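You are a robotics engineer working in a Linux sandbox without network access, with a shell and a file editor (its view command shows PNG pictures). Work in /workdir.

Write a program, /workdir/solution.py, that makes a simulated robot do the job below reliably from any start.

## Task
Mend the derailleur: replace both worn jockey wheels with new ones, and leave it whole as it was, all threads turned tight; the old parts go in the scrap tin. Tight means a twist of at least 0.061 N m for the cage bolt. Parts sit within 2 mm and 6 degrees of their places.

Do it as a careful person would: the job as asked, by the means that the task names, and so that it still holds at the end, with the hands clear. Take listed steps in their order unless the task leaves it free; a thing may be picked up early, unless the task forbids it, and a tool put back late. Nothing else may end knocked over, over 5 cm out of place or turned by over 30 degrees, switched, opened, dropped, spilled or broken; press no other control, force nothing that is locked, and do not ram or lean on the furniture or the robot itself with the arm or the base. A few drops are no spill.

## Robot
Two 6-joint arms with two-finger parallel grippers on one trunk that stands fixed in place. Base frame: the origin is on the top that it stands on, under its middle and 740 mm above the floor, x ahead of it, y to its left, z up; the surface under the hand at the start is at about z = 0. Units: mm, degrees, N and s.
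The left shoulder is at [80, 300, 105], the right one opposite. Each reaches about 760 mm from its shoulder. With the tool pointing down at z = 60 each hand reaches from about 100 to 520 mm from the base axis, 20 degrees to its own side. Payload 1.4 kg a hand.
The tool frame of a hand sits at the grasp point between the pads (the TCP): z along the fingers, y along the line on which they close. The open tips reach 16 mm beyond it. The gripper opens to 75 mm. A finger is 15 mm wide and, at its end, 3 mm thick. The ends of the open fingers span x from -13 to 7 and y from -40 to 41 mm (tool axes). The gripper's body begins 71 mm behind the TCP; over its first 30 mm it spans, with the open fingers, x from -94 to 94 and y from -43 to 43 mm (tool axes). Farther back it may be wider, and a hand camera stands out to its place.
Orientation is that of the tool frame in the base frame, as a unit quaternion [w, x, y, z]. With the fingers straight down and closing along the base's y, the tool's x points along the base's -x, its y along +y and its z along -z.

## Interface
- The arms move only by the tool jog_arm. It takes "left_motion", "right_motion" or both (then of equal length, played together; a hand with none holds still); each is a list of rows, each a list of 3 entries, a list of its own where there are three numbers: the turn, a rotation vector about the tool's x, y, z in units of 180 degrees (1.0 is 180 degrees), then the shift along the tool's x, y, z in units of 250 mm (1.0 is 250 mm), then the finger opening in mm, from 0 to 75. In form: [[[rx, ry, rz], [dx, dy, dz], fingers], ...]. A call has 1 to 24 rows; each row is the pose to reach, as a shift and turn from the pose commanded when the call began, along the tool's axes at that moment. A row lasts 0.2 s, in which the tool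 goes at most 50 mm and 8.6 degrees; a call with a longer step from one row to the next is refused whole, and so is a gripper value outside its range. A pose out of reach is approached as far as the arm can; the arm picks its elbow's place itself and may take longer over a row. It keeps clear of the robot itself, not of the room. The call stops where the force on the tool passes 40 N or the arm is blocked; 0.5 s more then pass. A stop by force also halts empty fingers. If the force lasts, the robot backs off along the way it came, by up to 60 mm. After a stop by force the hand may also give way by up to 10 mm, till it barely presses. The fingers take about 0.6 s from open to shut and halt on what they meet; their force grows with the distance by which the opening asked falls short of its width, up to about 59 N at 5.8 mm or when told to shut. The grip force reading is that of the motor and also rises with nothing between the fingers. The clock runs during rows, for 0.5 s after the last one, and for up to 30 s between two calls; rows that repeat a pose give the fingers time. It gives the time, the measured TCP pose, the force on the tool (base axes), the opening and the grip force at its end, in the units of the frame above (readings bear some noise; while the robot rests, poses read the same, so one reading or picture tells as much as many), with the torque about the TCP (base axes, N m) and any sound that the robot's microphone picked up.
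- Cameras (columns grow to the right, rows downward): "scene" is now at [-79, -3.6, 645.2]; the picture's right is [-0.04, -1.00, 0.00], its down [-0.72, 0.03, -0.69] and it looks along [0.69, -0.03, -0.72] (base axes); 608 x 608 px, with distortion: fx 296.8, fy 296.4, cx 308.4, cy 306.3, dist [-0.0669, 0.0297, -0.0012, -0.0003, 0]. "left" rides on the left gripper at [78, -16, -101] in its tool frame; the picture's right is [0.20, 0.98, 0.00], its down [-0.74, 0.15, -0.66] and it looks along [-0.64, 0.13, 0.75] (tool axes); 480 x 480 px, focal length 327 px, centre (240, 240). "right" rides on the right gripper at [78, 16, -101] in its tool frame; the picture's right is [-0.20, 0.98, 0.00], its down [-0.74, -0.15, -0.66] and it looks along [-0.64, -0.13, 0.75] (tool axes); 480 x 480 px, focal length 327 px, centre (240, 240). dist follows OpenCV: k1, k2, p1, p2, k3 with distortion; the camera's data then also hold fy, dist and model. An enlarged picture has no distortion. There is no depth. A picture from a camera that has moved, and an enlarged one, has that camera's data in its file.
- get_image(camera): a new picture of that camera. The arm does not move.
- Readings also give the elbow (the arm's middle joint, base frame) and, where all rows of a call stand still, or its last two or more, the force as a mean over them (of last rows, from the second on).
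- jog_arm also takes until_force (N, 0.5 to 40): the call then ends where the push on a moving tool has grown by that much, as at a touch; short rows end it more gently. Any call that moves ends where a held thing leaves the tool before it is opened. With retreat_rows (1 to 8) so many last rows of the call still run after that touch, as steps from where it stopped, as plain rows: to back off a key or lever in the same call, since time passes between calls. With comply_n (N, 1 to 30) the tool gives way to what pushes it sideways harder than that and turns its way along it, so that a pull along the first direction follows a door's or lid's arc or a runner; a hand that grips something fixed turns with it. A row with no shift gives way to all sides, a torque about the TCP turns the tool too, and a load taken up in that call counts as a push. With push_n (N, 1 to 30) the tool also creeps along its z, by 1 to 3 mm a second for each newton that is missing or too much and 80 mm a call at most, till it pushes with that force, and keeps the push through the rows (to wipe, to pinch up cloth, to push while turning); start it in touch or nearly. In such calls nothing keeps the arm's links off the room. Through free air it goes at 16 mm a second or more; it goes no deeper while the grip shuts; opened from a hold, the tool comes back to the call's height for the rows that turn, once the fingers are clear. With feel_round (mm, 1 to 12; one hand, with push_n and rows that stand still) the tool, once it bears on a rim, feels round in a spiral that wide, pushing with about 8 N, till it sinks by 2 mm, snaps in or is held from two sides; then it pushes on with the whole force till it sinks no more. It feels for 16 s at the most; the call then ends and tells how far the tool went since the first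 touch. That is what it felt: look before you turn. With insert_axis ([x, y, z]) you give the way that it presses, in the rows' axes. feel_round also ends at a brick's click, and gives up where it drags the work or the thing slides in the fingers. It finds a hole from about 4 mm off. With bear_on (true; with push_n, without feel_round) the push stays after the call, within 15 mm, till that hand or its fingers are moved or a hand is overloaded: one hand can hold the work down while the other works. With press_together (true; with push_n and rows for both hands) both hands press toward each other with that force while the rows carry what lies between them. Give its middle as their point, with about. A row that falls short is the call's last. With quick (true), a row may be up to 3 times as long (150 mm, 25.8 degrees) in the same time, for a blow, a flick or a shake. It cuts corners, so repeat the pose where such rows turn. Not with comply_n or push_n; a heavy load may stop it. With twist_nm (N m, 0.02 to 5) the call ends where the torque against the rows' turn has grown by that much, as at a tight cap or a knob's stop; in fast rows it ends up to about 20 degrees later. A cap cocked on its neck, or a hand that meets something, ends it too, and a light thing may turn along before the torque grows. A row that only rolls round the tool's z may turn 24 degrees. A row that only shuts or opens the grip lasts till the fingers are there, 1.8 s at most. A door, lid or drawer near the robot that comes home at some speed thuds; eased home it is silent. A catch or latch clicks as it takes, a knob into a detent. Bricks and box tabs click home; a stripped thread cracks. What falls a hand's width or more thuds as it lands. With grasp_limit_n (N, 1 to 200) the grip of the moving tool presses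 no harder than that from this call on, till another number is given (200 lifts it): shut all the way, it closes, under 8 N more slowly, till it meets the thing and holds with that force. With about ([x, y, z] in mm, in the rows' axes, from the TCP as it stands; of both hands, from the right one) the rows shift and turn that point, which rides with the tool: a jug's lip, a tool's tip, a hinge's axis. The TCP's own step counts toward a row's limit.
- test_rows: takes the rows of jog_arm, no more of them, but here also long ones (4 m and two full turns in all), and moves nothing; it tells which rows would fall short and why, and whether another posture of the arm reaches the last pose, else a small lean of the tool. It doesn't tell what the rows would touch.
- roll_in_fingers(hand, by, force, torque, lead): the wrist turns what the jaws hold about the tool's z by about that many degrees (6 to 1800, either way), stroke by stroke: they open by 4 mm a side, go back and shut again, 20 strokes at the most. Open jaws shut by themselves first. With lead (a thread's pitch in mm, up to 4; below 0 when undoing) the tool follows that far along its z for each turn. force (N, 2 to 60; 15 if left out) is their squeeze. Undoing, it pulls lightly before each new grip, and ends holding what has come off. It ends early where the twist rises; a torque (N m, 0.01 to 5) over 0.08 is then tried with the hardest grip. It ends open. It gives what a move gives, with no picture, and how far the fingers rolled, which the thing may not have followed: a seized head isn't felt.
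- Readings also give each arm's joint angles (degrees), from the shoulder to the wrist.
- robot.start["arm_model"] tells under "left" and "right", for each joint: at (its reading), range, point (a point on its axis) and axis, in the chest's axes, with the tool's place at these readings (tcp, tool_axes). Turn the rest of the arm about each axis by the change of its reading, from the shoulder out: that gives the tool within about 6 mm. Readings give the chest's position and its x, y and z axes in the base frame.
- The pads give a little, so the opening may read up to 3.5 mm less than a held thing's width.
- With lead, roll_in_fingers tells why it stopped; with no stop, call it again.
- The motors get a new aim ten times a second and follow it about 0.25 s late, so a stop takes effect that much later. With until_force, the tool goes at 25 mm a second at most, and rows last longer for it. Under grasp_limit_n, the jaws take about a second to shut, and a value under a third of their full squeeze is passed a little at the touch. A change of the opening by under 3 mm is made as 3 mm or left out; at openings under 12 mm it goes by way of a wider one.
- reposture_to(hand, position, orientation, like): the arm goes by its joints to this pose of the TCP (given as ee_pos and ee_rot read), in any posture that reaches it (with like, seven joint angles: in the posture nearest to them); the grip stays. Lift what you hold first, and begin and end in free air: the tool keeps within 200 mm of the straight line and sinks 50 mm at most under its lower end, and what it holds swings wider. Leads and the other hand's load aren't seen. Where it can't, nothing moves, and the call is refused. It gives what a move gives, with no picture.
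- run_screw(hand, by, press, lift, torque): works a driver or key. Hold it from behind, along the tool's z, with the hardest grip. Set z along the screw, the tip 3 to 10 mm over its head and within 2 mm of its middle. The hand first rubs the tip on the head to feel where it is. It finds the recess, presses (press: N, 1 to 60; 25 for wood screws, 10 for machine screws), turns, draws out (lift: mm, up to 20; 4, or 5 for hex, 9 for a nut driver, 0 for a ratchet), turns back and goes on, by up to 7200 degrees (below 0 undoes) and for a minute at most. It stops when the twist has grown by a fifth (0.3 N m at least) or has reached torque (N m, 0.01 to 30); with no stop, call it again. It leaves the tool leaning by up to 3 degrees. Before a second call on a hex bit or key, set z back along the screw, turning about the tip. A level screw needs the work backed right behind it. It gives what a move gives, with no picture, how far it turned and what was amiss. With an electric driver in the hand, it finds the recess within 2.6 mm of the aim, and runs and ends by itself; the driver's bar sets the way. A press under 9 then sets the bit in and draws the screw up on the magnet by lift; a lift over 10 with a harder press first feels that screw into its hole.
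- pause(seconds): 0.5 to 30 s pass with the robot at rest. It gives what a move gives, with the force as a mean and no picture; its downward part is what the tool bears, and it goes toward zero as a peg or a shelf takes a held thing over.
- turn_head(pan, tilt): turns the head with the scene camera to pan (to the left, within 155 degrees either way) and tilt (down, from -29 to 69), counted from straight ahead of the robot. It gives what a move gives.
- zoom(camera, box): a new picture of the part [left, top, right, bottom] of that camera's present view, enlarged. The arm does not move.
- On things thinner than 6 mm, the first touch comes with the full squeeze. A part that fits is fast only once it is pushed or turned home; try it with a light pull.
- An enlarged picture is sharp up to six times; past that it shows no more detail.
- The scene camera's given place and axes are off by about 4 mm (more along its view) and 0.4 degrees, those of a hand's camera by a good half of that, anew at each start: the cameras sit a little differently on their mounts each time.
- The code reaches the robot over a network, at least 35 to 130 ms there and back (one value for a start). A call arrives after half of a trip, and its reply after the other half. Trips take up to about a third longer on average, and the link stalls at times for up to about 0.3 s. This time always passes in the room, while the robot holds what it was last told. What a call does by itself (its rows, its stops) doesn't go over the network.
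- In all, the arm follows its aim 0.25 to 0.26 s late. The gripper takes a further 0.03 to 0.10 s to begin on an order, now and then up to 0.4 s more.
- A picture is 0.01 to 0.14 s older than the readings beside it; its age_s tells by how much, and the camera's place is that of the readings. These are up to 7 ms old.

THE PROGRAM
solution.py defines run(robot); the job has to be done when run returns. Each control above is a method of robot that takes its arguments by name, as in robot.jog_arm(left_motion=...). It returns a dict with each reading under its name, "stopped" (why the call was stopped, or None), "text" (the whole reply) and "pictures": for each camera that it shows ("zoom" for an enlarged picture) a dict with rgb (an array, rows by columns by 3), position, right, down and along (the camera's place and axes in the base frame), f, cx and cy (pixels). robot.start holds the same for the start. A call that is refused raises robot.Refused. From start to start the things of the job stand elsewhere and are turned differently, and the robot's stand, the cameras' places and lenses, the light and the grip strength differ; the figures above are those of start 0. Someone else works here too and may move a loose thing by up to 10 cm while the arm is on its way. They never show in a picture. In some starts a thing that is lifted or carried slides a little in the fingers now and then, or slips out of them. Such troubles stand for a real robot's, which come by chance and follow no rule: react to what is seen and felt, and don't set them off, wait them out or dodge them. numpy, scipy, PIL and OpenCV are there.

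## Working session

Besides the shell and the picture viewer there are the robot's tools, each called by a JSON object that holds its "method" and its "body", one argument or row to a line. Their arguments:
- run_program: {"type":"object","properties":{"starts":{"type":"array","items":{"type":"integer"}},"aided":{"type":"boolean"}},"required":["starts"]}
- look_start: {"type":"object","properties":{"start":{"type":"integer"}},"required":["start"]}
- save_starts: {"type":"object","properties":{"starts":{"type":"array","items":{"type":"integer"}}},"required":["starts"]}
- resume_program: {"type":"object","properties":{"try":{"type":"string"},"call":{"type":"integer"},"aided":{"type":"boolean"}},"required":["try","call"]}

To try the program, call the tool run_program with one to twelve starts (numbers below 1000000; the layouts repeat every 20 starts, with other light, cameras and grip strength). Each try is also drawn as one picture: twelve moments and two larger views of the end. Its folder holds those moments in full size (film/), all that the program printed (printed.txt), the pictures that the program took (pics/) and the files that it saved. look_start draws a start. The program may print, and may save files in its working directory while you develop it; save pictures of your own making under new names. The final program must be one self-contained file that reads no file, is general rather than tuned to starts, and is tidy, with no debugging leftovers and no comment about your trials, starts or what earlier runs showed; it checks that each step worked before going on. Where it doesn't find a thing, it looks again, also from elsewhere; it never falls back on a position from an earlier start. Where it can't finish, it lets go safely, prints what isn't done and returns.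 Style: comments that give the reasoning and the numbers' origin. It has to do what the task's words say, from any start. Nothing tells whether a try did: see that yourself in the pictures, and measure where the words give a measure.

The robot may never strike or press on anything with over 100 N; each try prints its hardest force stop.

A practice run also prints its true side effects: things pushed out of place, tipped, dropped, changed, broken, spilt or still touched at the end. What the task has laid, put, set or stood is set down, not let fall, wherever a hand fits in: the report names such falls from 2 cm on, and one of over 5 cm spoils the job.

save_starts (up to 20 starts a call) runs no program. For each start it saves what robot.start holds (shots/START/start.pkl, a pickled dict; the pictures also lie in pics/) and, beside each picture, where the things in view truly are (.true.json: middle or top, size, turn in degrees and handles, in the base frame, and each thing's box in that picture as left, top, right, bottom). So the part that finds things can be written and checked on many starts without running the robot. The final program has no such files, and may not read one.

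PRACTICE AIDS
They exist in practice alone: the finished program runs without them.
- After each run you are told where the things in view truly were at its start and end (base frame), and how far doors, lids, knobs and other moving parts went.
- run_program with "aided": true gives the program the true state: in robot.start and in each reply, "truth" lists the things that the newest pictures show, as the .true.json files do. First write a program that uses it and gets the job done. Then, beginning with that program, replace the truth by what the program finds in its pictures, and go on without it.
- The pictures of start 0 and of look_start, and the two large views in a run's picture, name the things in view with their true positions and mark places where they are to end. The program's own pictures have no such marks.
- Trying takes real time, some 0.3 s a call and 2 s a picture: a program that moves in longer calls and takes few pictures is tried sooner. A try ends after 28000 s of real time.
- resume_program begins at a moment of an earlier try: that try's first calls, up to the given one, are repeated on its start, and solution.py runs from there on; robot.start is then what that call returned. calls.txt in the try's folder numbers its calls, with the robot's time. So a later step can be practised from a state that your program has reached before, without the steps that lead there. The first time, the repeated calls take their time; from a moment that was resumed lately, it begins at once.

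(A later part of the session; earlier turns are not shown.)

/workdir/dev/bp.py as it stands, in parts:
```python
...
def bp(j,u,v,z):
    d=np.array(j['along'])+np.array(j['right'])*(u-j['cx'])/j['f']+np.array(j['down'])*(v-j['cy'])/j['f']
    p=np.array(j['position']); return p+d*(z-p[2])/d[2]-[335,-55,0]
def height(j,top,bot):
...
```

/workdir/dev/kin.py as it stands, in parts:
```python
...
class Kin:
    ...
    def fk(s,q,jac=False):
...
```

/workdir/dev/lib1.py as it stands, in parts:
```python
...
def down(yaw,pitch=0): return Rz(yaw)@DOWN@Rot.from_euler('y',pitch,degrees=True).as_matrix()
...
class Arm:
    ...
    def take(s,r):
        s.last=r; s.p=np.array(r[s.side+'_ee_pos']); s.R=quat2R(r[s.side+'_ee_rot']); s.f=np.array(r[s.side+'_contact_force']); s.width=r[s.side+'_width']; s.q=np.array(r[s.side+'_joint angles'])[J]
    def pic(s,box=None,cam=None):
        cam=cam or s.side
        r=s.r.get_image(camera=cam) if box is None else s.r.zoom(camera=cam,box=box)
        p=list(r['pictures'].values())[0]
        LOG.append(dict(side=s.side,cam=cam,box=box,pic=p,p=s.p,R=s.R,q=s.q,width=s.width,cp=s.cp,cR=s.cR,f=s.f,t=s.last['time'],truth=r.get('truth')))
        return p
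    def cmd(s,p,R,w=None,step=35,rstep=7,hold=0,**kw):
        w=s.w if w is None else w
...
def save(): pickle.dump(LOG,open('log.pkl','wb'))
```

```bash
cd /workdir/dev; cat > vis0.py <<'EOF'
import numpy as np, cv2
from scipy.spatial.transform import Rotation as Rot
from scipy.spatial import ConvexHull
def rotv(v): return cv2.Rodrigues(np.asarray(v,float))[0]
def ring(x,y,r,n=20,a0=0,a1=360):
    a=np.radians(np.linspace(a0,a1,n,endpoint=(a1-a0)<360)); return np.c_[x+r*np.cos(a),y+r*np.sin(a)]
def rect(x0,x1,y0,y1): return np.array([[x0,y0],[x1,y0],[x1,y1],[x0,y1]],float)
MAT,WOOD,DARK,STEEL,RED,OTHER=range(6)
class Prism:
    """upright convex prism"""
    def __init__(s,outline,z0,z1,stuff,n=0,centre=None,name=''):
        s.o=np.asarray(outline,float); s.z0=z0; s.z1=z1; s.stuff=stuff; s.n=n; s.centre=centre; s.name=name
        e=np.roll(s.o,-1,0)-s.o; nn=np.c_[e[:,1],-e[:,0]]/np.linalg.norm(e,axis=1)[:,None]
        s.N=np.vstack([np.c_[nn,np.zeros(len(nn))],[[0,0,1],[0,0,-1]]]); s.D=np.r_[(nn*s.o).sum(1),z1,-z0]
    def edges(s,eye):
        if not s.n: return np.zeros((0,3)),np.zeros((0,3))
        P=[];T=[]
        if s.centre is None:
            ns=s.n; 
            for i,(a,b) in enumerate(zip(s.o,np.roll(s.o,-1,0))):
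                k=ns[i%2]; t=((np.arange(k)+.8)/(k+.6))[:,None]
                for z in (s.z0,s.z1):
                    P.append(np.c_[a+(b-a)*t,np.full(k,z)]); T.append(np.tile(np.r_[b-a,0],(k,1)))
                k=ns[2]; t=(np.arange(k)+.8)/(k+.6)
                P.append(np.c_[np.tile(a,(k,1)),s.z0+(s.z1-s.z0)*t]); T.append(np.tile([0,0,1.],(k,1)))
        else:
            c=np.array(s.centre[:2]); r=s.centre[2]; a=np.arange(s.n)*2*np.pi/s.n; u=np.c_[np.cos(a),np.sin(a)]
            for z in (s.z0,s.z1):
                P.append(np.c_[c+r*u,np.full(s.n,z)]); T.append(np.c_[-u[:,1],u[:,0],np.zeros(s.n)])
            d=eye[:2]-c; b=np.arctan2(d[1],d[0]); h=np.arccos(min(1,r/np.linalg.norm(d)))
            for g in (b-h,b+h):
                P.append(np.c_[np.tile(c+r*np.array([np.cos(g),np.sin(g)]),(4,1)),np.linspace(s.z0,s.z1,6)[1:-1]]); T.append(np.tile([0,0,1.],(4,1)))
        return np.vstack(P),np.vstack(T)
def box(x0,x1,y0,y1,z0,z1,stuff,n=0,name=''): return Prism(rect(x0,x1,y0,y1),z0,z1,stuff,n,name=name)
def cyl(x,y,r,z0,z1,stuff,n=0,name=''): return Prism(ring(x,y,r*1.006,20),z0,z1,stuff,n,(x,y,r),name=name)
def cast(solids,eye,D):
    best=np.full(len(D),np.inf); stuff=np.full(len(D),WOOD)
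    for s in solids:
        den=D@s.N.T; num=s.D-s.N@eye
        with np.errstate(divide='ignore',invalid='ignore'): t=num/den
        tin=np.where(den<0,t,-np.inf).max(1); tout=np.where(den>0,t,np.inf).min(1)
        hit=(tin<tout)&(tin>0)&(tin<best); best[hit]=tin[hit]; stuff[hit]=s.stuff
    return best,stuff
G0=dict(mx=135,my=280,mz=9,
 sx0=-62.5,sx1=-15.5,sy0=-61,sy1=-16.5,sz=40, fx0=-53.3,fx1=-41.5,fy0=49,fy1=76.5,cz=29,
 lx0=-4,lx1=43,ly0=76.5,ly1=90.3,ry0=36,ry1=50, bx0=78.4,bx1=90,by0=38,by1=65,
 dx0=69,dx1=101,dy0=-126,dy1=-94,dz=49, hx0=-101,hx1=-87,hy0=-142,hy1=-90,hz=24,
 rx0=-103,rx1=-63,r1y0=-205,r1y1=-197,r2y0=-237,r2y1=-229,rz=17,
 p1x=85,p1y=150,p2x=85,p2y=215,pr=9,pz=21, kx=-26,ky=63,kr=15,kz=42,
 tx0=-8,tx1=43,ty0=54,ty1=72,tz=38, plr=12,plw=8,hr=10.5, wz=29,plx=-40,ply=0,plz=58)
def model(g):
    from types import SimpleNamespace as NS
    g=NS(**g)
    S=[box(-g.mx,g.mx,-g.my,g.my,g.mz-.01,g.mz,MAT,(30,60,0),'mat'),
     box(g.sx0,g.sx1,g.sy0,g.sy1,9,g.sz,WOOD,(14,14,10),'sup'), box(g.fx0,g.fx1,g.fy0,g.fy1,9,g.cz,WOOD,(4,9,6),'front'),
     box(g.lx0,g.lx1,g.ly0,g.ly1,9,g.cz,WOOD,(14,4,6),'ls'), box(g.lx0,g.lx1,g.ry0,g.ry1,9,g.cz,WOOD,(14,4,6),'rs'),
     box(g.bx0,g.bx1,g.by0,g.by1,9,g.cz,WOOD,(4,9,6),'rear'), box(g.dx0,g.dx1,g.dy0,g.dy1,9,g.dz,WOOD,(9,9,10),'drv'),
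     box(g.hx0,g.hx1,g.hy0,g.hy1,9,g.hz,WOOD,(4,15,4),'hold'), box(g.rx0,g.rx1,g.r1y0,g.r1y1,9,g.rz,WOOD,(12,2,2),'r1'), box(g.rx0,g.rx1,g.r2y0,g.r2y1,9,g.rz,WOOD,(12,2,2),'r2'),
     cyl(g.p1x,g.p1y,g.pr,9,g.pz,WOOD,16,'p1'), cyl(g.p2x,g.p2y,g.pr,9,g.pz,WOOD,16,'p2'),
     cyl(g.kx,g.ky,g.kr,9,g.kz,DARK,24,'knuckle'), box(-14,50,50.5,76,9,g.tz-1,DARK), box(g.tx0,g.tx1,g.ty0,g.ty1,g.tz-1,g.tz,STEEL,(14,5,0),'link'),
     box(46,79,37,77,9,48,OTHER), box(48,72,70,100,18,34,OTHER), box(-52,-28,-48,60,41,46,DARK),
     box(76,94,-150,-70,112,134,OTHER), cyl(85,-110,6,49,112,OTHER), box(-20,110,-268,-162,9,36,OTHER)]
    for y in (36,-36):
        S+=[cyl(-40,y,25,47,53,OTHER), cyl(g.plx,g.ply+y,g.plr,54,g.plz,STEEL,24,'ple'), cyl(-40,y,4.5,58,63,STEEL)]
    S+=[box(g.plx-g.plw,g.plx+g.plw,-36,36,54,g.plz,STEEL,(0,20,0),'plm')]
    for y in (145,230): S+=[cyl(-70,y,25,22,28,RED), cyl(-70,y,g.hr,28.99,g.wz,STEEL,24,'hub'), cyl(-70,y,9,9,22,WOOD)]
    return S
MOUNT={'right':(np.array([77.7,16,-100.7]),np.array([[-0.2039,0.979,0.0002],[-0.7398,-0.1539,-0.6551],[-0.6413,-0.1336,0.7555]]).T)}
MOUNT['left']=(MOUNT['right'][0]*[1,-1,1],MOUNT['right'][1]*np.array([[-1,1,1],[1,-1,-1],[-1,1,1]]))
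def finger_mask(side,width,pic,grow=9,shift=(0,0,0)):
    C,A=MOUNT[side]; C=C+shift; m=np.zeros(pic['rgb'].shape[:2],np.uint8)
    tip=[(5,0,15),(5,3,15),(-5,0,15),(-5,3,15)]; knee=[(5,0,-15),(5,7,-15),(-22,0,-15),(-22,7,-15)]; root=[(5,0,-64),(5,25,-52),(5,27,-70),(-55,0,-64),(-55,25,-64)]
    parts=[(np.array(p,float)+[0,width/2,0])*[1,sg,1] for p in (tip+knee,knee+root) for sg in (1,-1)]
    parts.append(np.array([(x,y,z) for x in (20,-90) for y in (-75,75) for z in (-69,-100)],float))
    for P in parts:
        X=(P-C)@A; uv=X[:,:2]/X[:,2:]*pic['f']+[pic['cx'],pic['cy']]
        cv2.fillConvexPoly(m,cv2.convexHull(np.round(uv).astype(np.int32)),1)
    k=int(grow*pic['f']/327.4)
    return cv2.dilate(m,cv2.getStructuringElement(cv2.MORPH_ELLIPSE,(2*k+1,2*k+1)))
def project(pic,eye,A,P):
    X=(P-eye)@A; return X[:,:2]/X[:,2:]*pic['f']+[pic['cx']-.5,pic['cy']-.5],X
def rays(pic,A,uv): return np.c_[(uv-[pic['cx']-.5,pic['cy']-.5])/pic['f'],np.ones(len(uv))]@A.T
def samples(S,pic,eye,A,mask,k):
    PT=[s.edges(eye) for s in S]; P=np.vstack([p for p,t in PT]); T=np.vstack([t for p,t in PT]); T/=np.linalg.norm(T,axis=1)[:,None]
    own=np.concatenate([np.full(len(p),i) for i,(p,t) in enumerate(PT)])
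    idx=np.arange(len(P)); uv,X=project(pic,eye,A,P); h,w=mask.shape
    ok=(X[:,2]>30)&(uv.min(1)>4)&(uv[:,0]<w-5)&(uv[:,1]<h-5); idx=idx[ok]
    idx=idx[mask[uv[idx,1].astype(int),uv[idx,0].astype(int)]==0]
    uv=uv[idx]; t=project(pic,eye,A,P[idx]+.1*T[idx])[0]-uv; ln=np.linalg.norm(t,axis=1); t/=ln[:,None]; n=np.c_[-t[:,1],t[:,0]]
    gap=2.5*max(1,pic['f']/500)
    d,st=cast(S,eye,rays(pic,A,np.vstack([uv,uv-.3*n,uv+.3*n,uv-gap*n,uv+gap*n]))); d=d.reshape(5,-1); st=st.reshape(5,-1)
    ok=(d[0]>X[idx,2]-1)&(st[1]==st[3])&(st[2]==st[4])&(st[1]!=st[2])&(st[1]!=OTHER)&(st[2]!=OTHER)&(ln>.03*pic['f']/X[idx,2])
    W=np.zeros((6,6,3)); warm=np.array([1,-k,0])
    for a,b,wt in [(MAT,WOOD,warm*1.5),(DARK,WOOD,warm*1.5),(DARK,MAT,[0,1,0]),(DARK,STEEL,[.3,.4,.3]),(MAT,STEEL,[1,-.4*k,0]),(RED,STEEL,[-.6,1,0]),(MAT,RED,warm),(STEEL,WOOD,[1,0,-1])]:
        W[a,b]=wt; W[b,a]=-np.array(wt)
    wt=W[st[1],st[2]]; ok&=np.abs(wt).sum(1)>0
    return idx[ok],P[idx[ok]],uv[ok],n[ok],wt[ok],own[idx[ok]]
def profiles(img,uv,n,wt,reach,step=.5):
    s=np.arange(-reach-step,reach+1.5*step,step); t=np.c_[n[:,1],-n[:,0]]; prof=0
    for o in (-1.5,0,1.5):
        pts=(uv[:,None]+s[None,:,None]*n[:,None]+o*t[:,None]).astype(np.float32)
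        prof=prof+(cv2.remap(img,pts[...,0],pts[...,1],cv2.INTER_LINEAR,borderMode=cv2.BORDER_REPLICATE)*wt[:,None]).sum(2)/3
    return s[1:-1],(prof[:,2:]-prof[:,:-2])/(2*step)
def find_edges(img,uv,n,wt,reach):
    s,g=profiles(img,uv,n,wt,reach)
    j=np.argmax(g*(1-.5*(s/reach)**2),1); j=np.clip(j,1,len(s)-2); i=np.arange(len(j))
    for _ in range(3):
        j=np.clip(j+np.argmax(np.c_[g[i,j-1],g[i,j],g[i,j+1]],1)-1,1,len(s)-2)
    a,b,c=g[i,j-1],g[i,j],g[i,j+1]; ok=(b>=a)&(b>=c)&(b>1.2)
    off=s[j]+.5*np.clip((a-c)/np.minimum(2*(a-2*b+c),-1e-6),-1,1)
    return off,np.where(ok,b,0)
def mat_ratio(rgb):
    x=rgb[::4,::4].reshape(-1,3).astype(float); r=x[:,0]/(x[:,1]+1); ok=(r<.92)&(r>.45)&(x[:,1]>35)&(x[:,2]<1.15*x[:,1])
    return np.median(r[ok]) if ok.sum()>50 else .8
def coarse(S,pic,eye,A,mask,k,reach=44):
    idx,P,uv,n,wt,own=samples(S,pic,eye,A,mask,k)
    img=cv2.GaussianBlur(pic['rgb'].astype(np.float32),(0,0),2.5)
    gx=cv2.Sobel(img,cv2.CV_32F,1,0)/8; gy=cv2.Sobel(img,cv2.CV_32F,0,1)/8; gx[mask>0]=0; gy[mask>0]=0
    g=np.radians(np.arange(-reach,reach+1,3)/5.7); best=(-1,None); h,w=mask.shape
    sel=np.linspace(0,len(P)-1,min(len(P),200)).astype(int); X=(P[sel]-eye)@A; n=n[sel]; wt=wt[sel]
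    V=np.array([(a,b,c) for a in g for b in g for c in np.radians([-6,-4,-2,0,2,4,6])]); Q=Rot.from_rotvec(V).as_matrix()
    Y=np.einsum('nj,vjk->vnk',X,Q); q=np.round(Y[...,:2]/Y[...,2:]*pic['f']+[pic['cx'],pic['cy']]).astype(int); inside=(q.min(2)>=0)&(q[...,0]<w)&(q[...,1]<h)
    u=np.clip(q[...,0],0,w-1); v=np.clip(q[...,1],0,h-1)
    sc=((gx[v,u]*wt).sum(2)*n[:,0]+(gy[v,u]*wt).sum(2)*n[:,1]); sc=(np.clip(sc,-1,3)*inside).sum(1)
    return A@Q[np.argmax(sc)]
def track(S,pic,eye,A,mask,reaches=(14,10,7,4,3),prior=(6,.07),rough=False):
    k=mat_ratio(pic['rgb']); eye0,A0=eye,A
    if rough: A=coarse(S,pic,eye,A,mask,k)
    for reach in reaches:
        img=cv2.GaussianBlur(pic['rgb'].astype(np.float32),(0,0),1.5 if reach>5 else .9)
        idx,P,uv,n,wt,own=samples(S,pic,eye,A,mask,k)
        off,st=find_edges(img,uv,n,wt,reach); hit=uv+off[:,None]*n; w0=np.clip(st/5,0,1)
        for it in range(6):
            u,X=project(pic,eye,A,P); r=((hit-u)*n).sum(1)
            g=np.c_[n,-(n*X[:,:2]).sum(1)/X[:,2]]*pic['f']/X[:,2:]
            Jm=np.c_[-g@A.T,np.cross(g,X)]
            sc=max(reach/(2+it),.5); w=w0/(1+(r/sc)**2)**2
            Pr=np.diag([prior[0]**-2]*3+[prior[1]**-2]*3); x=np.r_[eye-eye0,Rot.from_matrix(A0.T@A).as_rotvec()]
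            H=Jm.T@(Jm*w[:,None])+Pr; d=np.linalg.solve(H,Jm.T@(w*r)-Pr@x)
            eye=eye+d[:3]; A=A@rotv(d[3:])
    good=(st>0)&(np.abs(r)<1)
    return dict(eye=eye,A=A,idx=idx,P=P,hit=hit,n=n,w=w,w0=w0,r=r,good=good,cov=np.linalg.inv(H),own=own,u=u)
def overlay(S,pic,res,mask=None,scale=2):
    im=cv2.resize(pic['rgb'],None,fx=scale,fy=scale,interpolation=cv2.INTER_CUBIC); im=(255*(im/255.)**.7).astype(np.uint8)
    if mask is not None:
        c,_=cv2.findContours(cv2.resize(mask,None,fx=scale,fy=scale),cv2.RETR_LIST,cv2.CHAIN_APPROX_NONE); cv2.drawContours(im,c,-1,(0,120,255),1)
    for u,g in zip(res['u'],res['good']): cv2.circle(im,tuple(np.round(((u+.5)*scale-.5)*16).astype(int)),24,(0,255,0) if g else (255,0,255),-1,cv2.LINE_AA,4)
    return im
def campose(pic,origin):
    A=np.array([pic['right'],pic['down'],pic['along']]).T
    return np.array(pic['position'])-origin,Rot.from_matrix(A).as_matrix()
EOF
cat > t1.py <<'EOF'
from vis0 import *
import pickle,time
from PIL import Image
np.set_printoptions(precision=2,suppress=True,linewidth=150)
L=pickle.load(open('../runs/004_start0/log.pkl','rb')); L=L[:4]+L[16:]
S=model(G0); O=np.array([335,-55,0]); ims=[]; out=[]
for l in L:
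    pic=l['pic']; e,A=campose(pic,O)
    if l['cam']=='scene': mask=np.zeros((608,608),np.uint8); e=e+[10,5,0]
    else: mask=finger_mask(l['side'],l['width'],pic)
    t=time.time(); r=track(S,pic,e,A,mask,rough=l['cam']!='scene')
    print(l['cam'],r['good'].sum(),len(r['good']),r['eye']-e,Rot.from_matrix(r['A']@A.T).as_rotvec(degrees=True),round(time.time()-t,2))
    ims.append(cv2.resize(overlay(S,pic,r,mask),(640,640),interpolation=cv2.INTER_AREA)); out.append((l,r,mask))
pickle.dump(out,open('t1.pkl','wb'))
sel=[0,4,7,9,11,13,14,17,20]
Image.fromarray(np.vstack([np.hstack([ims[i] for i in sel[j:j+3]]) for j in (0,3,6)])).save('../pics/m.png')
EOF
python3 t1.py
```

```text
scene 149 251 [-15.9    1.52 -15.2 ] [ 0.13 -1.74 -0.34] 0.31
scene 93 132 [-3.72  0.17  7.11] [ 0.42 -0.15 -0.36] 0.14
scene 104 184 [ 3.34 -5.25 -8.27] [ 0.23 -0.33 -0.24] 0.14
scene 219 332 [-5.73 -4.62  9.22] [ 0.43 -0.13 -0.06] 0.2
right 165 238 [ 2.75 -1.95 -0.63] [0.05 2.19 0.51] 0.74
right 111 159 [ 4.05 -0.89  1.02] [-0.02  2.38  0.4 ] 0.5
right 131 192 [ 1.69 -8.79 -1.76] [-0.08  2.04  0.41] 0.7
right 157 230 [ 4.32  2.06 -2.17] [-2.05  2.07  0.07] 0.86
right 165 221 [ 1.51  0.84 -9.53] [-2.2   0.78 -0.  ] 0.81
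right 162 276 [ 1.9  -3.51 -3.63] [-2.14  1.52  0.4 ] 0.82
right 192 248 [ 4.24 -6.92 -2.38] [-2.48  2.17  0.31] 0.73
right 139 223 [  9.67  -2.78 -11.5 ] [-4.01  3.17  1.36] 0.71
right 152 216 [ 2.38 -5.39 -1.48] [-2.43  1.98  0.63] 0.83
right 191 247 [11.09 -4.59 -0.76] [-0.73  4.07  0.46] 0.65
left 242 281 [5.07 3.55 7.28] [0.52 3.86 4.55] 0.54
left 233 305 [ 1.23 10.94  3.43] [1.77 4.46 4.46] 0.6
left 100 164 [-4.75  6.4   6.37] [-0.57  2.44  3.69] 0.57
left 199 283 [-4.08  6.03  2.57] [2.33 2.65 5.16] 0.68
left 210 322 [ 1.03 17.52  0.25] [2.63 3.37 4.71] 0.68
left 158 299 [-1.03  6.59  1.43] [2.94 2.43 4.43] 0.64
left 237 354 [7.47 4.28 1.89] [2.22 3.46 4.23] 0.67
```

View /workdir/pics/m.png

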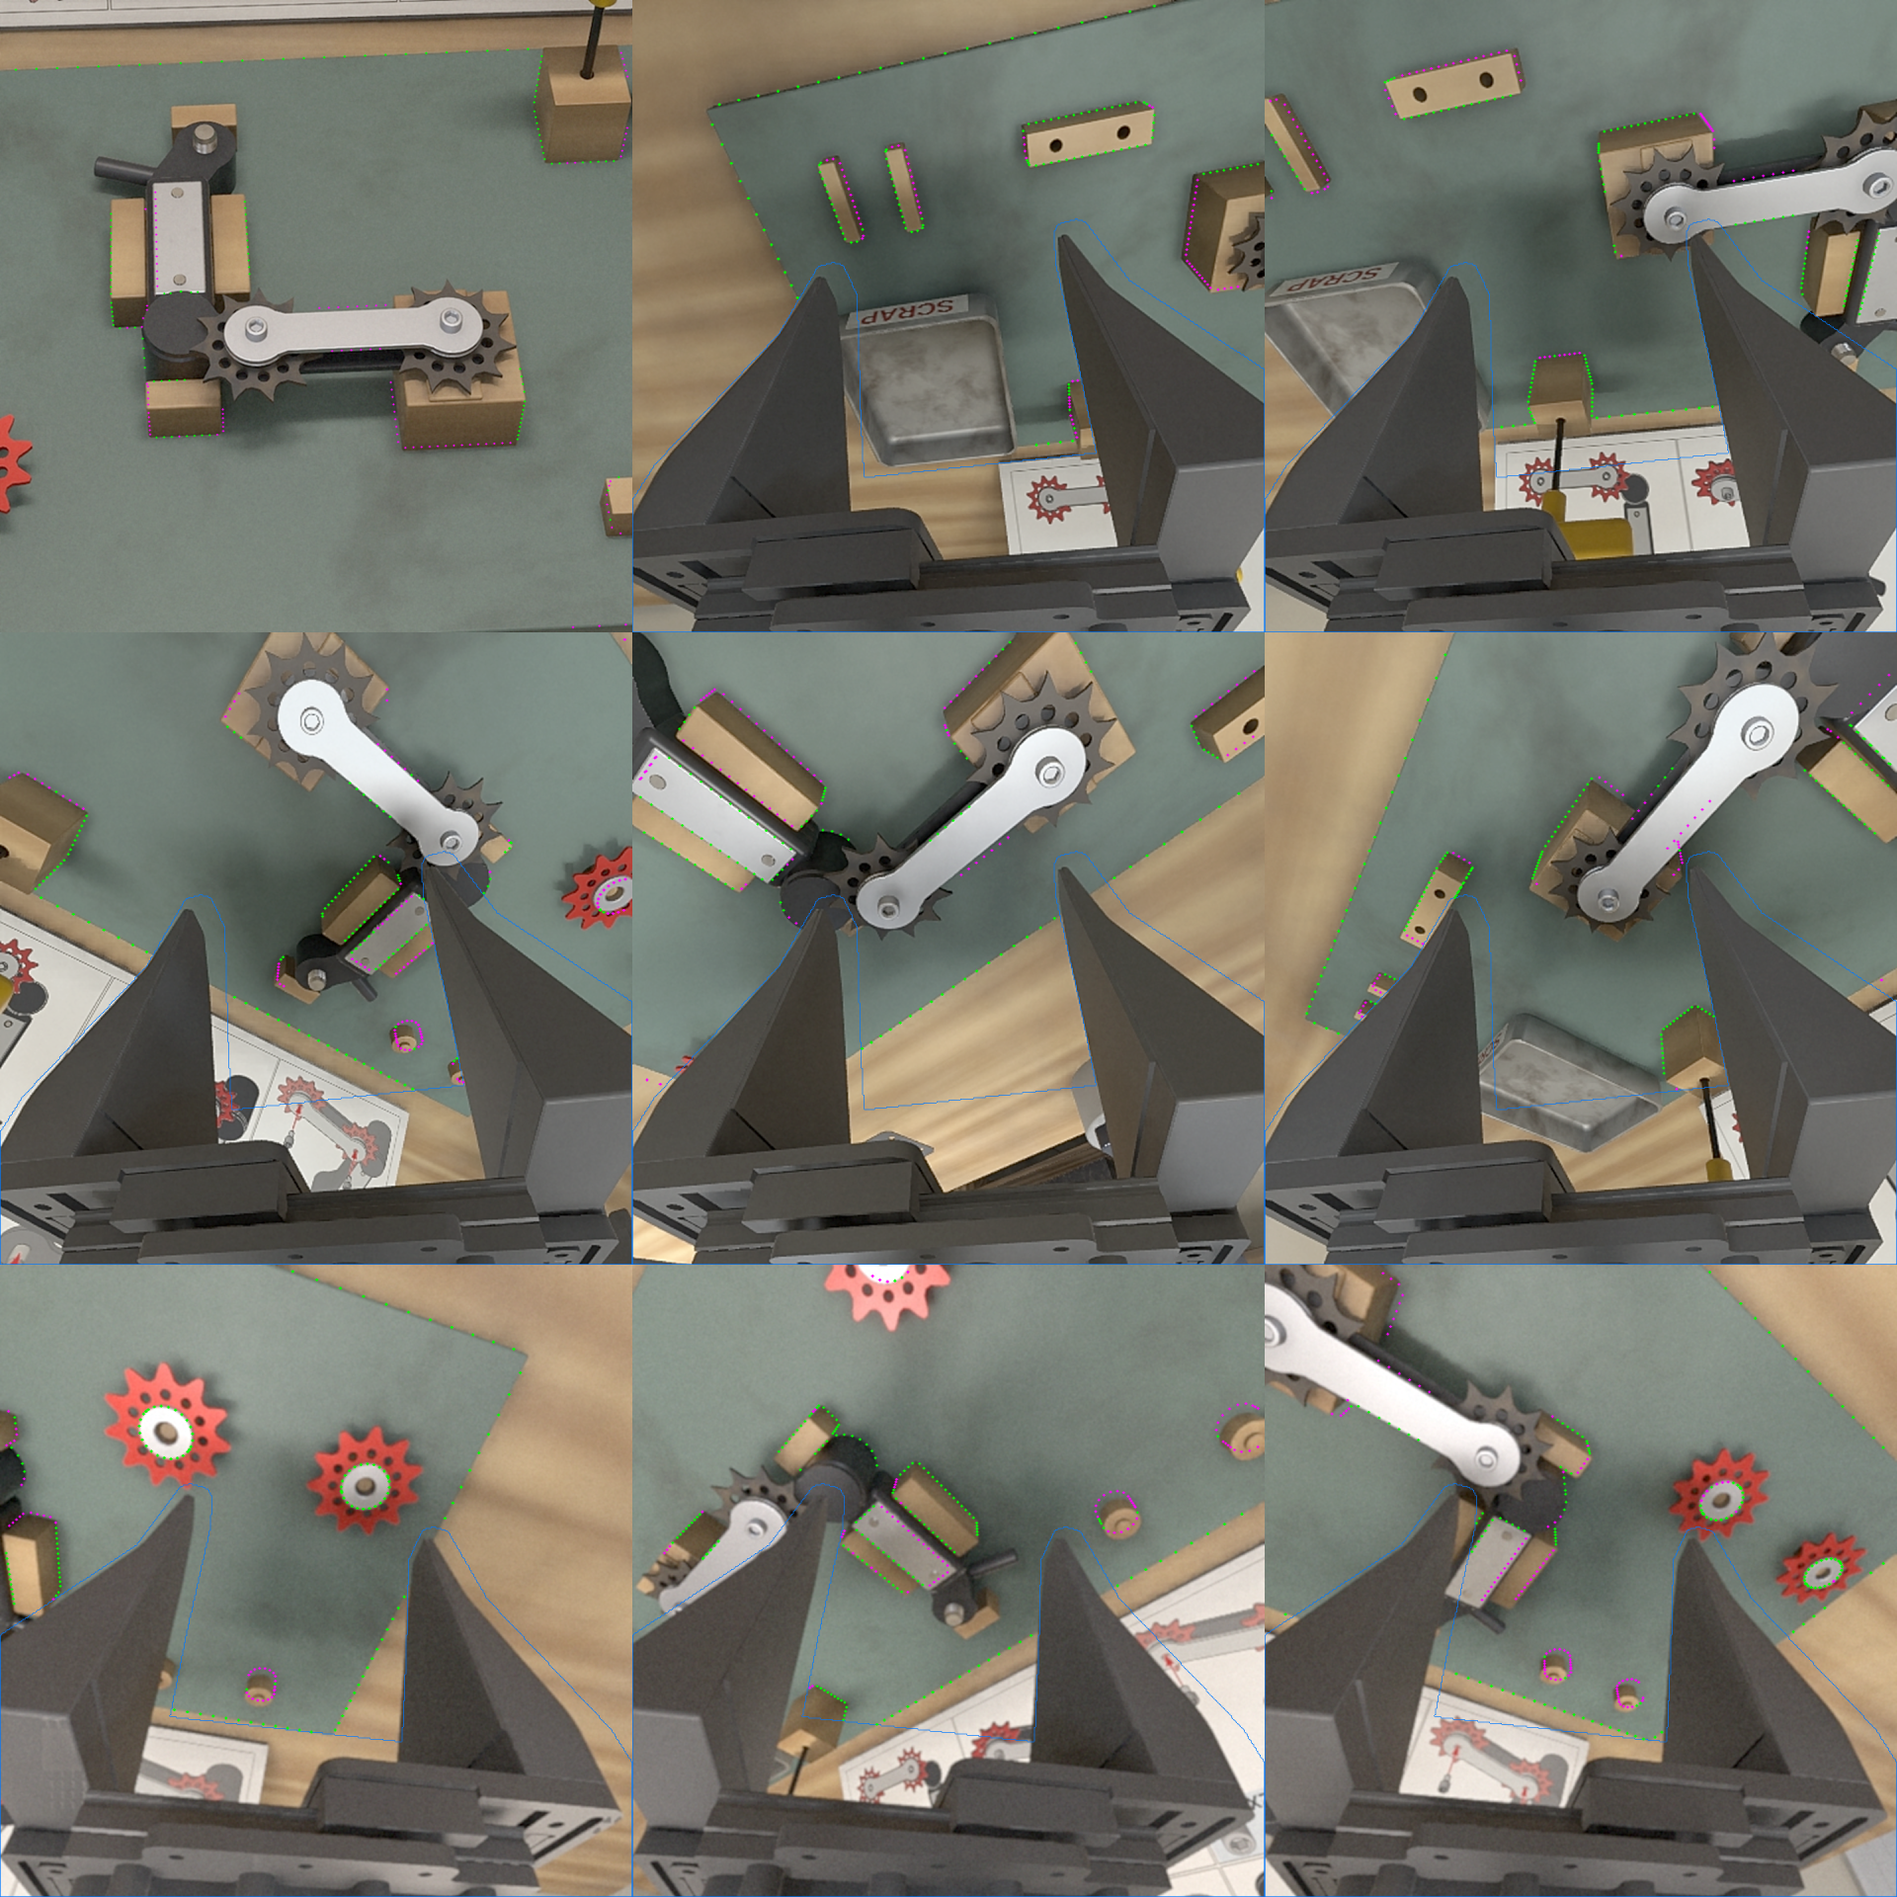

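```bash
cd /workdir/dev; python3 - <<'EOF'
s=open('vis0.py').read()
s=s.replace("S+=[cyl(-40,y,25,47,53,OTHER),","S+=[cyl(-40,y,25,48.5,51,OTHER), cyl(-40,y,15,48.5,51.5,DARK), cyl(-40,y,11.8,51.5,54.1,OTHER),")
s=s.replace("p1x=85,p1y=150,p2x=85,p2y=215","p1x=90,p1y=150,p2x=90,p2y=215")
open('vis0.py','w').write(s)
EOF
cat > ba.py <<'EOF'
from vis0 import *
import pickle,sys
from PIL import Image
np.set_printoptions(precision=2,suppress=True,linewidth=150)
data=pickle.load(open('t1.pkl','rb'))
G=dict(G0); fixed=('mz','wz','plx','ply','plz'); keys=[k for k in G if k not in fixed]
def allpts(S,eye): return np.vstack([s.edges(eye)[0] for s in S])
for rnd,reach in enumerate((9,7,5,4,3,3,2.5)):
    S=model(G); Ss=[model({**G,k:G[k]+.01}) for k in keys]
    H=np.eye(len(keys))/9; b=-np.array([G[k]-G0[k] for k in keys])/9; new=[]
    for l,r,mask in data:
        pic=l['pic']; r=track(S,pic,r['eye'],r['A'],mask,reaches=(reach,reach),prior=(30,.3)); new.append((l,r,mask))
        eye,A,n=r['eye'],r['A'],r['n']; u,X=project(pic,eye,A,r['P']); res=((r['hit']-u)*n).sum(1)
        g=np.c_[n,-(n*X[:,:2]).sum(1)/X[:,2]]*pic['f']/X[:,2:]; Jp=np.c_[-g@A.T,np.cross(g,X)]
        Jg=np.array([(((allpts(s,eye)[r['idx']]-r['P'])/.01@A)*g).sum(1) for s in Ss]).T
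        w=r['w0']/(1+(res/(reach/2.5))**2)**2
        Hpp=Jp.T@(Jp*w[:,None])+1e-4*np.eye(6); Hgp=Jg.T@(Jp*w[:,None]); K=Hgp@np.linalg.inv(Hpp)
        H+=Jg.T@(Jg*w[:,None])-K@Hgp.T; b+=Jg.T@(w*res)-K@(Jp.T@(w*res))
    d=np.linalg.solve(H,b); data=new
    for k,x in zip(keys,d): G[k]+=x
    print(rnd,np.abs(d).max(),sum(r['good'].sum() for l,r,m in data),sum(len(r['good']) for l,r,m in data))
sd=np.sqrt(np.diag(np.linalg.inv(H)))
print(' '.join(f'{k}={G[k]:.2f}({s:.2f})' for k,s in zip(keys,sd)))
pickle.dump((G,data),open('ba.pkl','wb'))
O=np.array([335,-55,0])
for l,r,m in data:
    e,A=campose(l['pic'],O); print(l['cam'],r['good'].sum(),len(r['good']),r['eye']-e,Rot.from_matrix(r['A']@A.T).as_rotvec(degrees=True),np.std(r['r'][r['good']]).round(2))
ims=[cv2.resize(overlay(S,data[i][0]['pic'],data[i][1],None,3),(800,800),interpolation=cv2.INTER_AREA) for i in (0,9,11,13)]
Image.fromarray(np.vstack([np.hstack(ims[:2]),np.hstack(ims[2:])])).save('../pics/m.png')
EOF
python3 t1.py >/dev/null; time python3 ba.py
```

```text
0 4.547020084855961 3861 5378
1 3.9831337434168907 4775 5354
2 2.108926909597208 4867 5389
3 0.7203905412904091 4911 5361
4 1.3020058400087025 4902 5361
5 0.21883228617109318 4897 5380
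6 0.12221615663833114 4900 5378
mx=134.78(0.07) my=280.05(0.10) sx0=-63.69(0.07) sx1=-16.34(0.10) sy0=-62.19(0.11) sy1=-18.41(0.10) sz=42.38(0.24) fx0=-53.13(0.08) fx1=-41.65(0.11) fy0=49.94(0.16) fy1=77.89(0.09) cz=30.56(0.15) lx0=-3.37(0.09) lx1=43.77(0.18) ly0=77.54(0.13) ly1=91.31(0.08) ry0=36.58(0.09) ry1=50.15(0.10) bx0=78.40(3.00) bx1=92.63(0.19) by0=37.64(0.28) by1=65.80(0.42) dx0=69.78(0.13) dx1=101.27(0.36) dy0=-126.54(0.18) dy1=-94.78(0.17) dz=48.51(0.43) hx0=-101.83(0.10) hx1=-88.23(0.10) hy0=-140.99(0.23) hy1=-89.76(0.14) hz=26.92(0.26) rx0=-103.19(0.17) rx1=-65.01(0.22) r1y0=-202.92(0.19) r1y1=-195.77(0.17) r2y0=-234.66(0.20) r2y1=-228.28(0.17) rz=20.77(0.26) p1x=90.29(0.16) p1y=150.09(0.12) p2x=90.37(0.17) p2y=215.20(0.12) pr=8.72(0.06) pz=21.11(0.22) kx=-25.86(0.14) ky=64.10(0.17) kr=14.65(0.15) kz=44.44(0.28) tx0=-7.60(0.10) tx1=43.00(3.00) ty0=54.20(0.08) ty1=73.85(0.10) tz=37.74(0.14) plr=11.93(0.05) plw=7.74(0.06) hr=10.45(0.03)
scene 230 256 [0.01 3.55 1.73] [ 0.32 -0.66 -0.15] 0.26
scene 133 140 [-0.07  4.31 -2.12] [ 0.21 -0.82 -0.14] 0.32
scene 129 184 [ 65.68  45.79 -43.2 ] [-4.43  2.78 -2.07] 0.33
scene 307 316 [3.28 1.11 3.15] [ 0.48 -0.43 -0.06] 0.31
right 170 241 [ 2.93  3.22 -0.59] [-1.01  2.2   0.42] 0.39
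right 155 158 [ 4.46 -0.18 -1.45] [-0.56  2.5   0.42] 0.21
right 174 191 [ 3.39 -6.29 -2.83] [-0.38  2.58  0.38] 0.32
right 218 246 [ 3.5  -1.3  -0.84] [-1.45  2.17  0.39] 0.29
right 226 244 [ 4.61 -1.28 -1.98] [-1.91  2.2   0.43] 0.29
right 299 324 [ 3.21 -2.81 -0.23] [-2.31  2.19  0.22] 0.31
right 263 272 [ 3.98 -5.95 -2.65] [-2.53  2.1   0.33] 0.31
right 209 229 [ 6.45 -8.16 -8.72] [-2.83  2.12  0.4 ] 0.39
right 226 241 [ 2.2  -5.17 -2.02] [-2.37  1.94  0.61] 0.37
right 237 262 [ 4.45 -1.32 -6.14] [-1.84  2.5   0.68] 0.3
left 277 279 [5.35 2.94 6.95] [0.72 3.88 4.57] 0.33
left 276 305 [-0.63 10.56  3.67] [1.88 3.87 4.56] 0.41
left 164 172 [1.18 4.3  7.1 ] [-0.04  3.55  4.1 ] 0.33
left 277 291 [-0.95  9.06  4.17] [1.98 3.39 4.78] 0.33
left 299 346 [ 1.34 17.62  0.09] [2.71 3.44 4.74] 0.4
left 300 308 [0.58 8.25 3.96] [2.74 3.   4.1 ] 0.37
left 331 373 [6.99 5.21 1.38] [2.08 3.33 4.19] 0.37
real	1m5.450s
user	1m14.455s
sys	0m0.499s
```

View /workdir/pics/m.png

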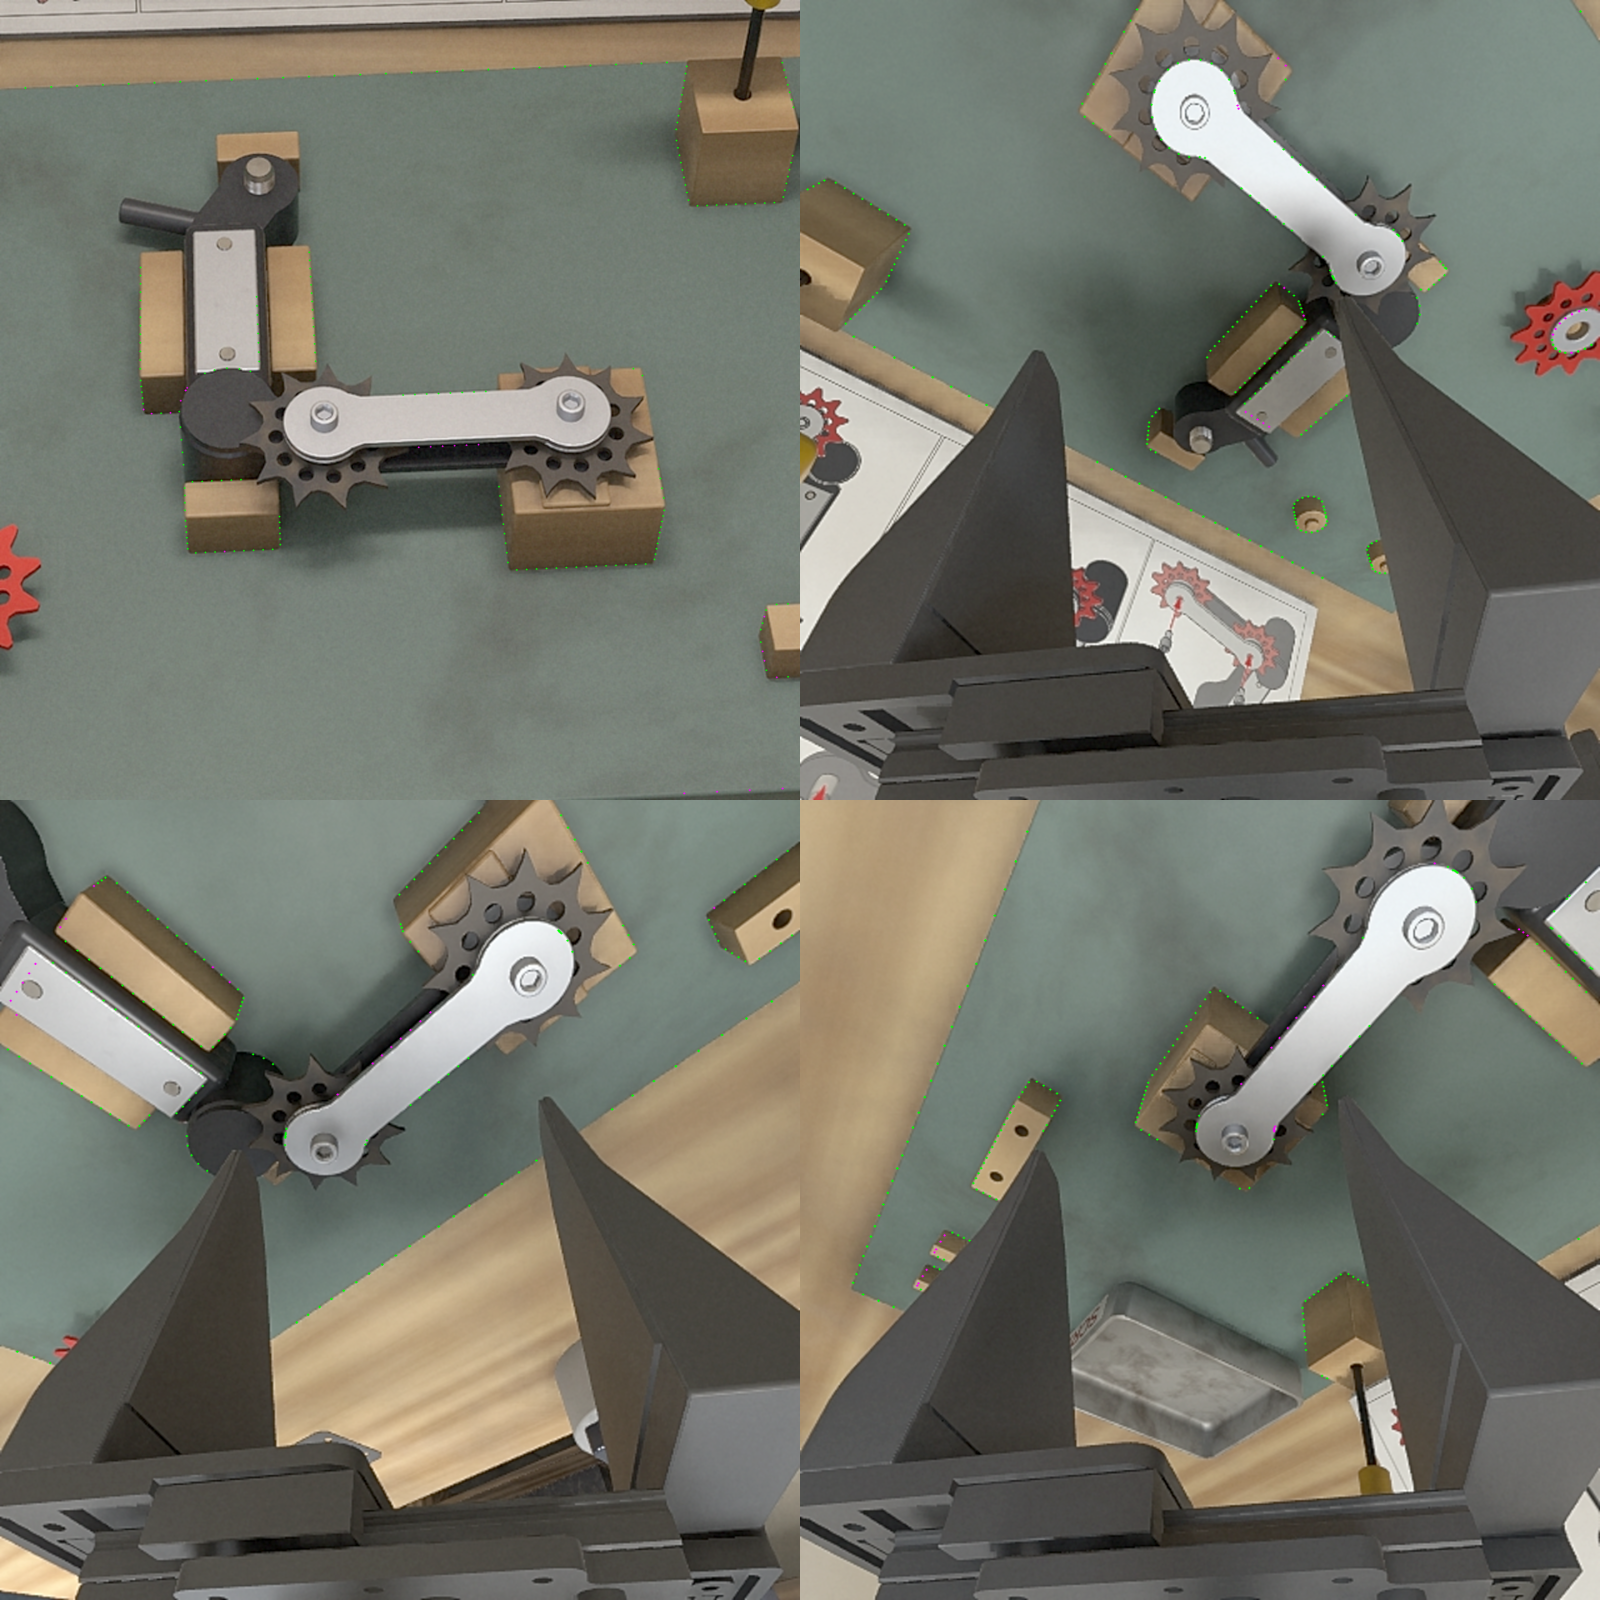

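```bash
cd /workdir/dev; cat > t2.py <<'EOF'
from vis0 import *
from kin import Kin
import pickle
from scipy.optimize import least_squares
np.set_printoptions(precision=2,suppress=True,linewidth=150)
G,data=pickle.load(open('ba.pkl','rb')); st=pickle.load(open('../shots/0/start.pkl','rb')); O=np.array([335,-55,0])
for side in ('right','left'):
    K=Kin(st,side); D=[(l,r) for l,r,m in data if l['cam']==side]
    def res(x,raw=False):
        out=[]
        for l,r in D:
            e,A=campose(l['pic'],O); p0,R0=K.fk(l['q']); p1,R1=K.fk(l['q']+x[:6])
            e1=p1+R1@(R0.T@(e+O-p0)+x[6:9])-O; A1=R1@rotv(np.radians(x[9:12]))@R0.T@A
            d=np.r_[r['eye']-e1,Rot.from_matrix(A1.T@r['A']).as_rotvec()]
            if raw:
                tip=A.T@(p0+R0@[0,0,14]-O-e); out.append(np.r_[r['eye']+r['A']@tip-e1-A1@tip,Rot.from_matrix(r['A']@A1.T).as_rotvec(degrees=True),np.sqrt(np.diag(r['cov'])[:3])])
            else: out.append(np.linalg.solve(np.linalg.cholesky(r['cov']+np.diag([.1]*3+[1e-6]*3)),d))
        return np.array(out) if raw else np.r_[np.concatenate(out),x[6:9]/2,x[9:12]/.25]
    s=least_squares(res,np.zeros(12),loss='soft_l1'); print(side,s.x); print(res(s.x,True))
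EOF
python3 t2.py
```

```text
right [-1.14  2.03 -1.52  2.42  0.3  -1.47  1.3   4.31  2.11 -0.29 -0.06 -0.05]
[[ 1.87  3.54 -2.1  -0.32 -0.5   0.05  0.45  0.82  0.46]
 [ 0.15  1.16 -0.71  0.31  0.01  0.03  0.42  0.47  0.36]
 [ 2.78 -0.92 -4.12  1.15  0.02 -0.03  1.03  0.67  0.5 ]
 [-0.18 -0.1   1.09  0.   -0.11  0.01  0.28  0.37  0.23]
 [-0.27  0.22  2.44 -0.23  0.11  0.04  0.37  0.48  0.35]
 [ 0.46  0.46  2.23 -0.43  0.02 -0.16  0.25  0.31  0.29]
 [ 0.36 -0.31 -0.05 -0.22  0.06 -0.06  0.27  0.41  0.32]
 [-0.68 -1.49 -2.26 -0.1   0.46 -0.02  0.33  0.26  0.24]
 [-0.84 -0.22 -0.71 -0.1  -0.11  0.22  0.28  0.38  0.37]
 [-3.17 -0.57  0.13 -0.1   0.54  0.28  0.35  0.28  0.29]]
left [-1.87  1.62 -3.79  5.97 -0.74  2.6   1.6   3.31  8.78  0.49  0.15 -0.06]
[[ 1.81  0.84 -0.74 -0.24  0.08 -0.    0.24  0.4   0.24]
 [ 0.69  3.72 -2.65 -0.25  0.03  0.01  0.4   0.36  0.35]
 [ 2.32 -4.25  2.26 -0.72 -0.54 -0.44  0.68  1.    0.32]
 [ 0.61 -0.43 -0.04 -0.03 -0.38  0.22  0.55  0.4   0.43]
 [-0.14  3.29 -0.89 -0.37  0.23  0.2   0.31  0.34  0.29]
 [-1.42 -0.29  0.07  0.33 -0.31 -0.47  0.27  0.35  0.29]
 [-0.73  0.32  0.08  0.25  0.24 -0.4   0.26  0.33  0.29]]
```

```bash
cd /workdir/dev; python3 - <<'EOF'
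s=open('lib1.py').read()
s=s.replace("p=list(r['pictures'].values())[0]\n","p=list(r['pictures'].values())[0]\n        if s.side+'_ee_pos' in r: s.take(r)\n        else: print('no readings')\n")
open('lib1.py','w').write(s)
EOF
cat > e3.py <<'EOF'
def run(robot):
    R=Arm(robot,'right')
    R.cmd([280,-280,130],down(0))
    p=np.array([295,-85,100.]); R.cmd(p,down(60)); R.pic()
    robot.pause(seconds=2); R.pic()
    for ax in range(3):
        for d in [1]*4+[-1]*8+[1]*6+[-2]:
            p[ax]+=d; R.cmd(p,down(60)); R.pic()
    for y in (80,100,120,140,120,100,80,60,40,20,0,-20,0,20,40,60):
        R.cmd(p,down(y)); R.pic()
    save()
EOF
cat lib1.py e3.py > ../solution.py
```

```text
(no output)
```

{"method": "run_program", "body": {
  "starts": [0]
}}

```text
start 0: the program ran to its end; ended at 78 s after 151 calls; force stops 0; side effects: none; picture: runs/005_start0/film.png
truly, at the start (base frame, mm): red jockey wheel middle [265.0, 90.0, 25.0], turned -90.0 degrees; red jockey wheel middle [265.0, 175.0, 25.0], turned -90.0 degrees; silver cage plate middle [295.0, -55.0, 56.0], turned -90.0 degrees; worn jockey wheel middle [295.0, -19.0, 50.0], turned -90.0 degrees; worn jockey wheel middle [295.0, -91.0, 50.0], turned -90.0 degrees; scrap tin top [380.0, -270.0, 13.0], turned -90.0 degrees; scrap tin middle [380.0, -270.0, 22.0], turned -90.0 degrees; yellow hex driver middle [420.0, -165.0, 71.0], turned -90.0 degrees; derailleur job board middle [335.0, -55.0, 25.0], turned -90.0 degrees; long-cage derailleur middle [349.0, -30.0, 32.0], turned -90.0 degrees; derailleur leaflet middle [594.0, -30.0, 133.0], turned -91.0 degrees
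truly, at the end (base frame, mm): red jockey wheel middle [265.0, 90.0, 25.0], turned -90.0 degrees; red jockey wheel middle [265.0, 175.0, 25.0], turned -90.0 degrees; silver cage plate middle [295.0, -55.0, 56.0], turned -90.0 degrees; cage bolt middle [295.0, -19.0, 57.0], turned -90.0 degrees; cage bolt middle [295.0, -91.0, 57.0], turned -90.0 degrees; worn jockey wheel middle [295.0, -19.0, 50.0], turned -90.0 degrees; worn jockey wheel middle [295.0, -91.0, 50.0], turned -90.0 degrees; scrap tin top [380.0, -270.0, 13.0], turned -90.0 degrees; derailleur job board middle [335.0, -55.0, 25.0], turned -90.0 degrees; long-cage derailleur middle [349.0, -30.0, 32.0], turned -90.0 degrees; yellow hex driver middle [420.0, -165.0, 71.0], turned -90.0 degrees; scrap tin middle [380.0, -270.0, 22.0], turned -90.0 degrees; derailleur leaflet middle [594.0, -30.0, 133.0], turned -91.0 degrees
no readings
no readings
no readings
no readings
no readings
no readings
no readings
no readings
no readings
no readings
no readings
no readings
no readings
no readings
no readings
no readings
no readings
no readings
no readings
no readings
no readings
no readings
no readings
no readings
no readings
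no readings
no readings
no readings
no readings
no readings
no readings
no readings
no readings
no readings
no readings
no readings
no readings
no readings
no readings
no readings
no readings
no readings
no readings
no readings
no readings
no readings
no readings
no readings
no readings
no readings
no readings
no readings
no readings
no readings
no readings
no readings
no readings
no readings
no readings
no readings
no readings
no readings
no readings
no readings
no readings
no readings
no readings
no readings
no readings
no readings
no readings
no readings
no readings
no readings
no readings
```

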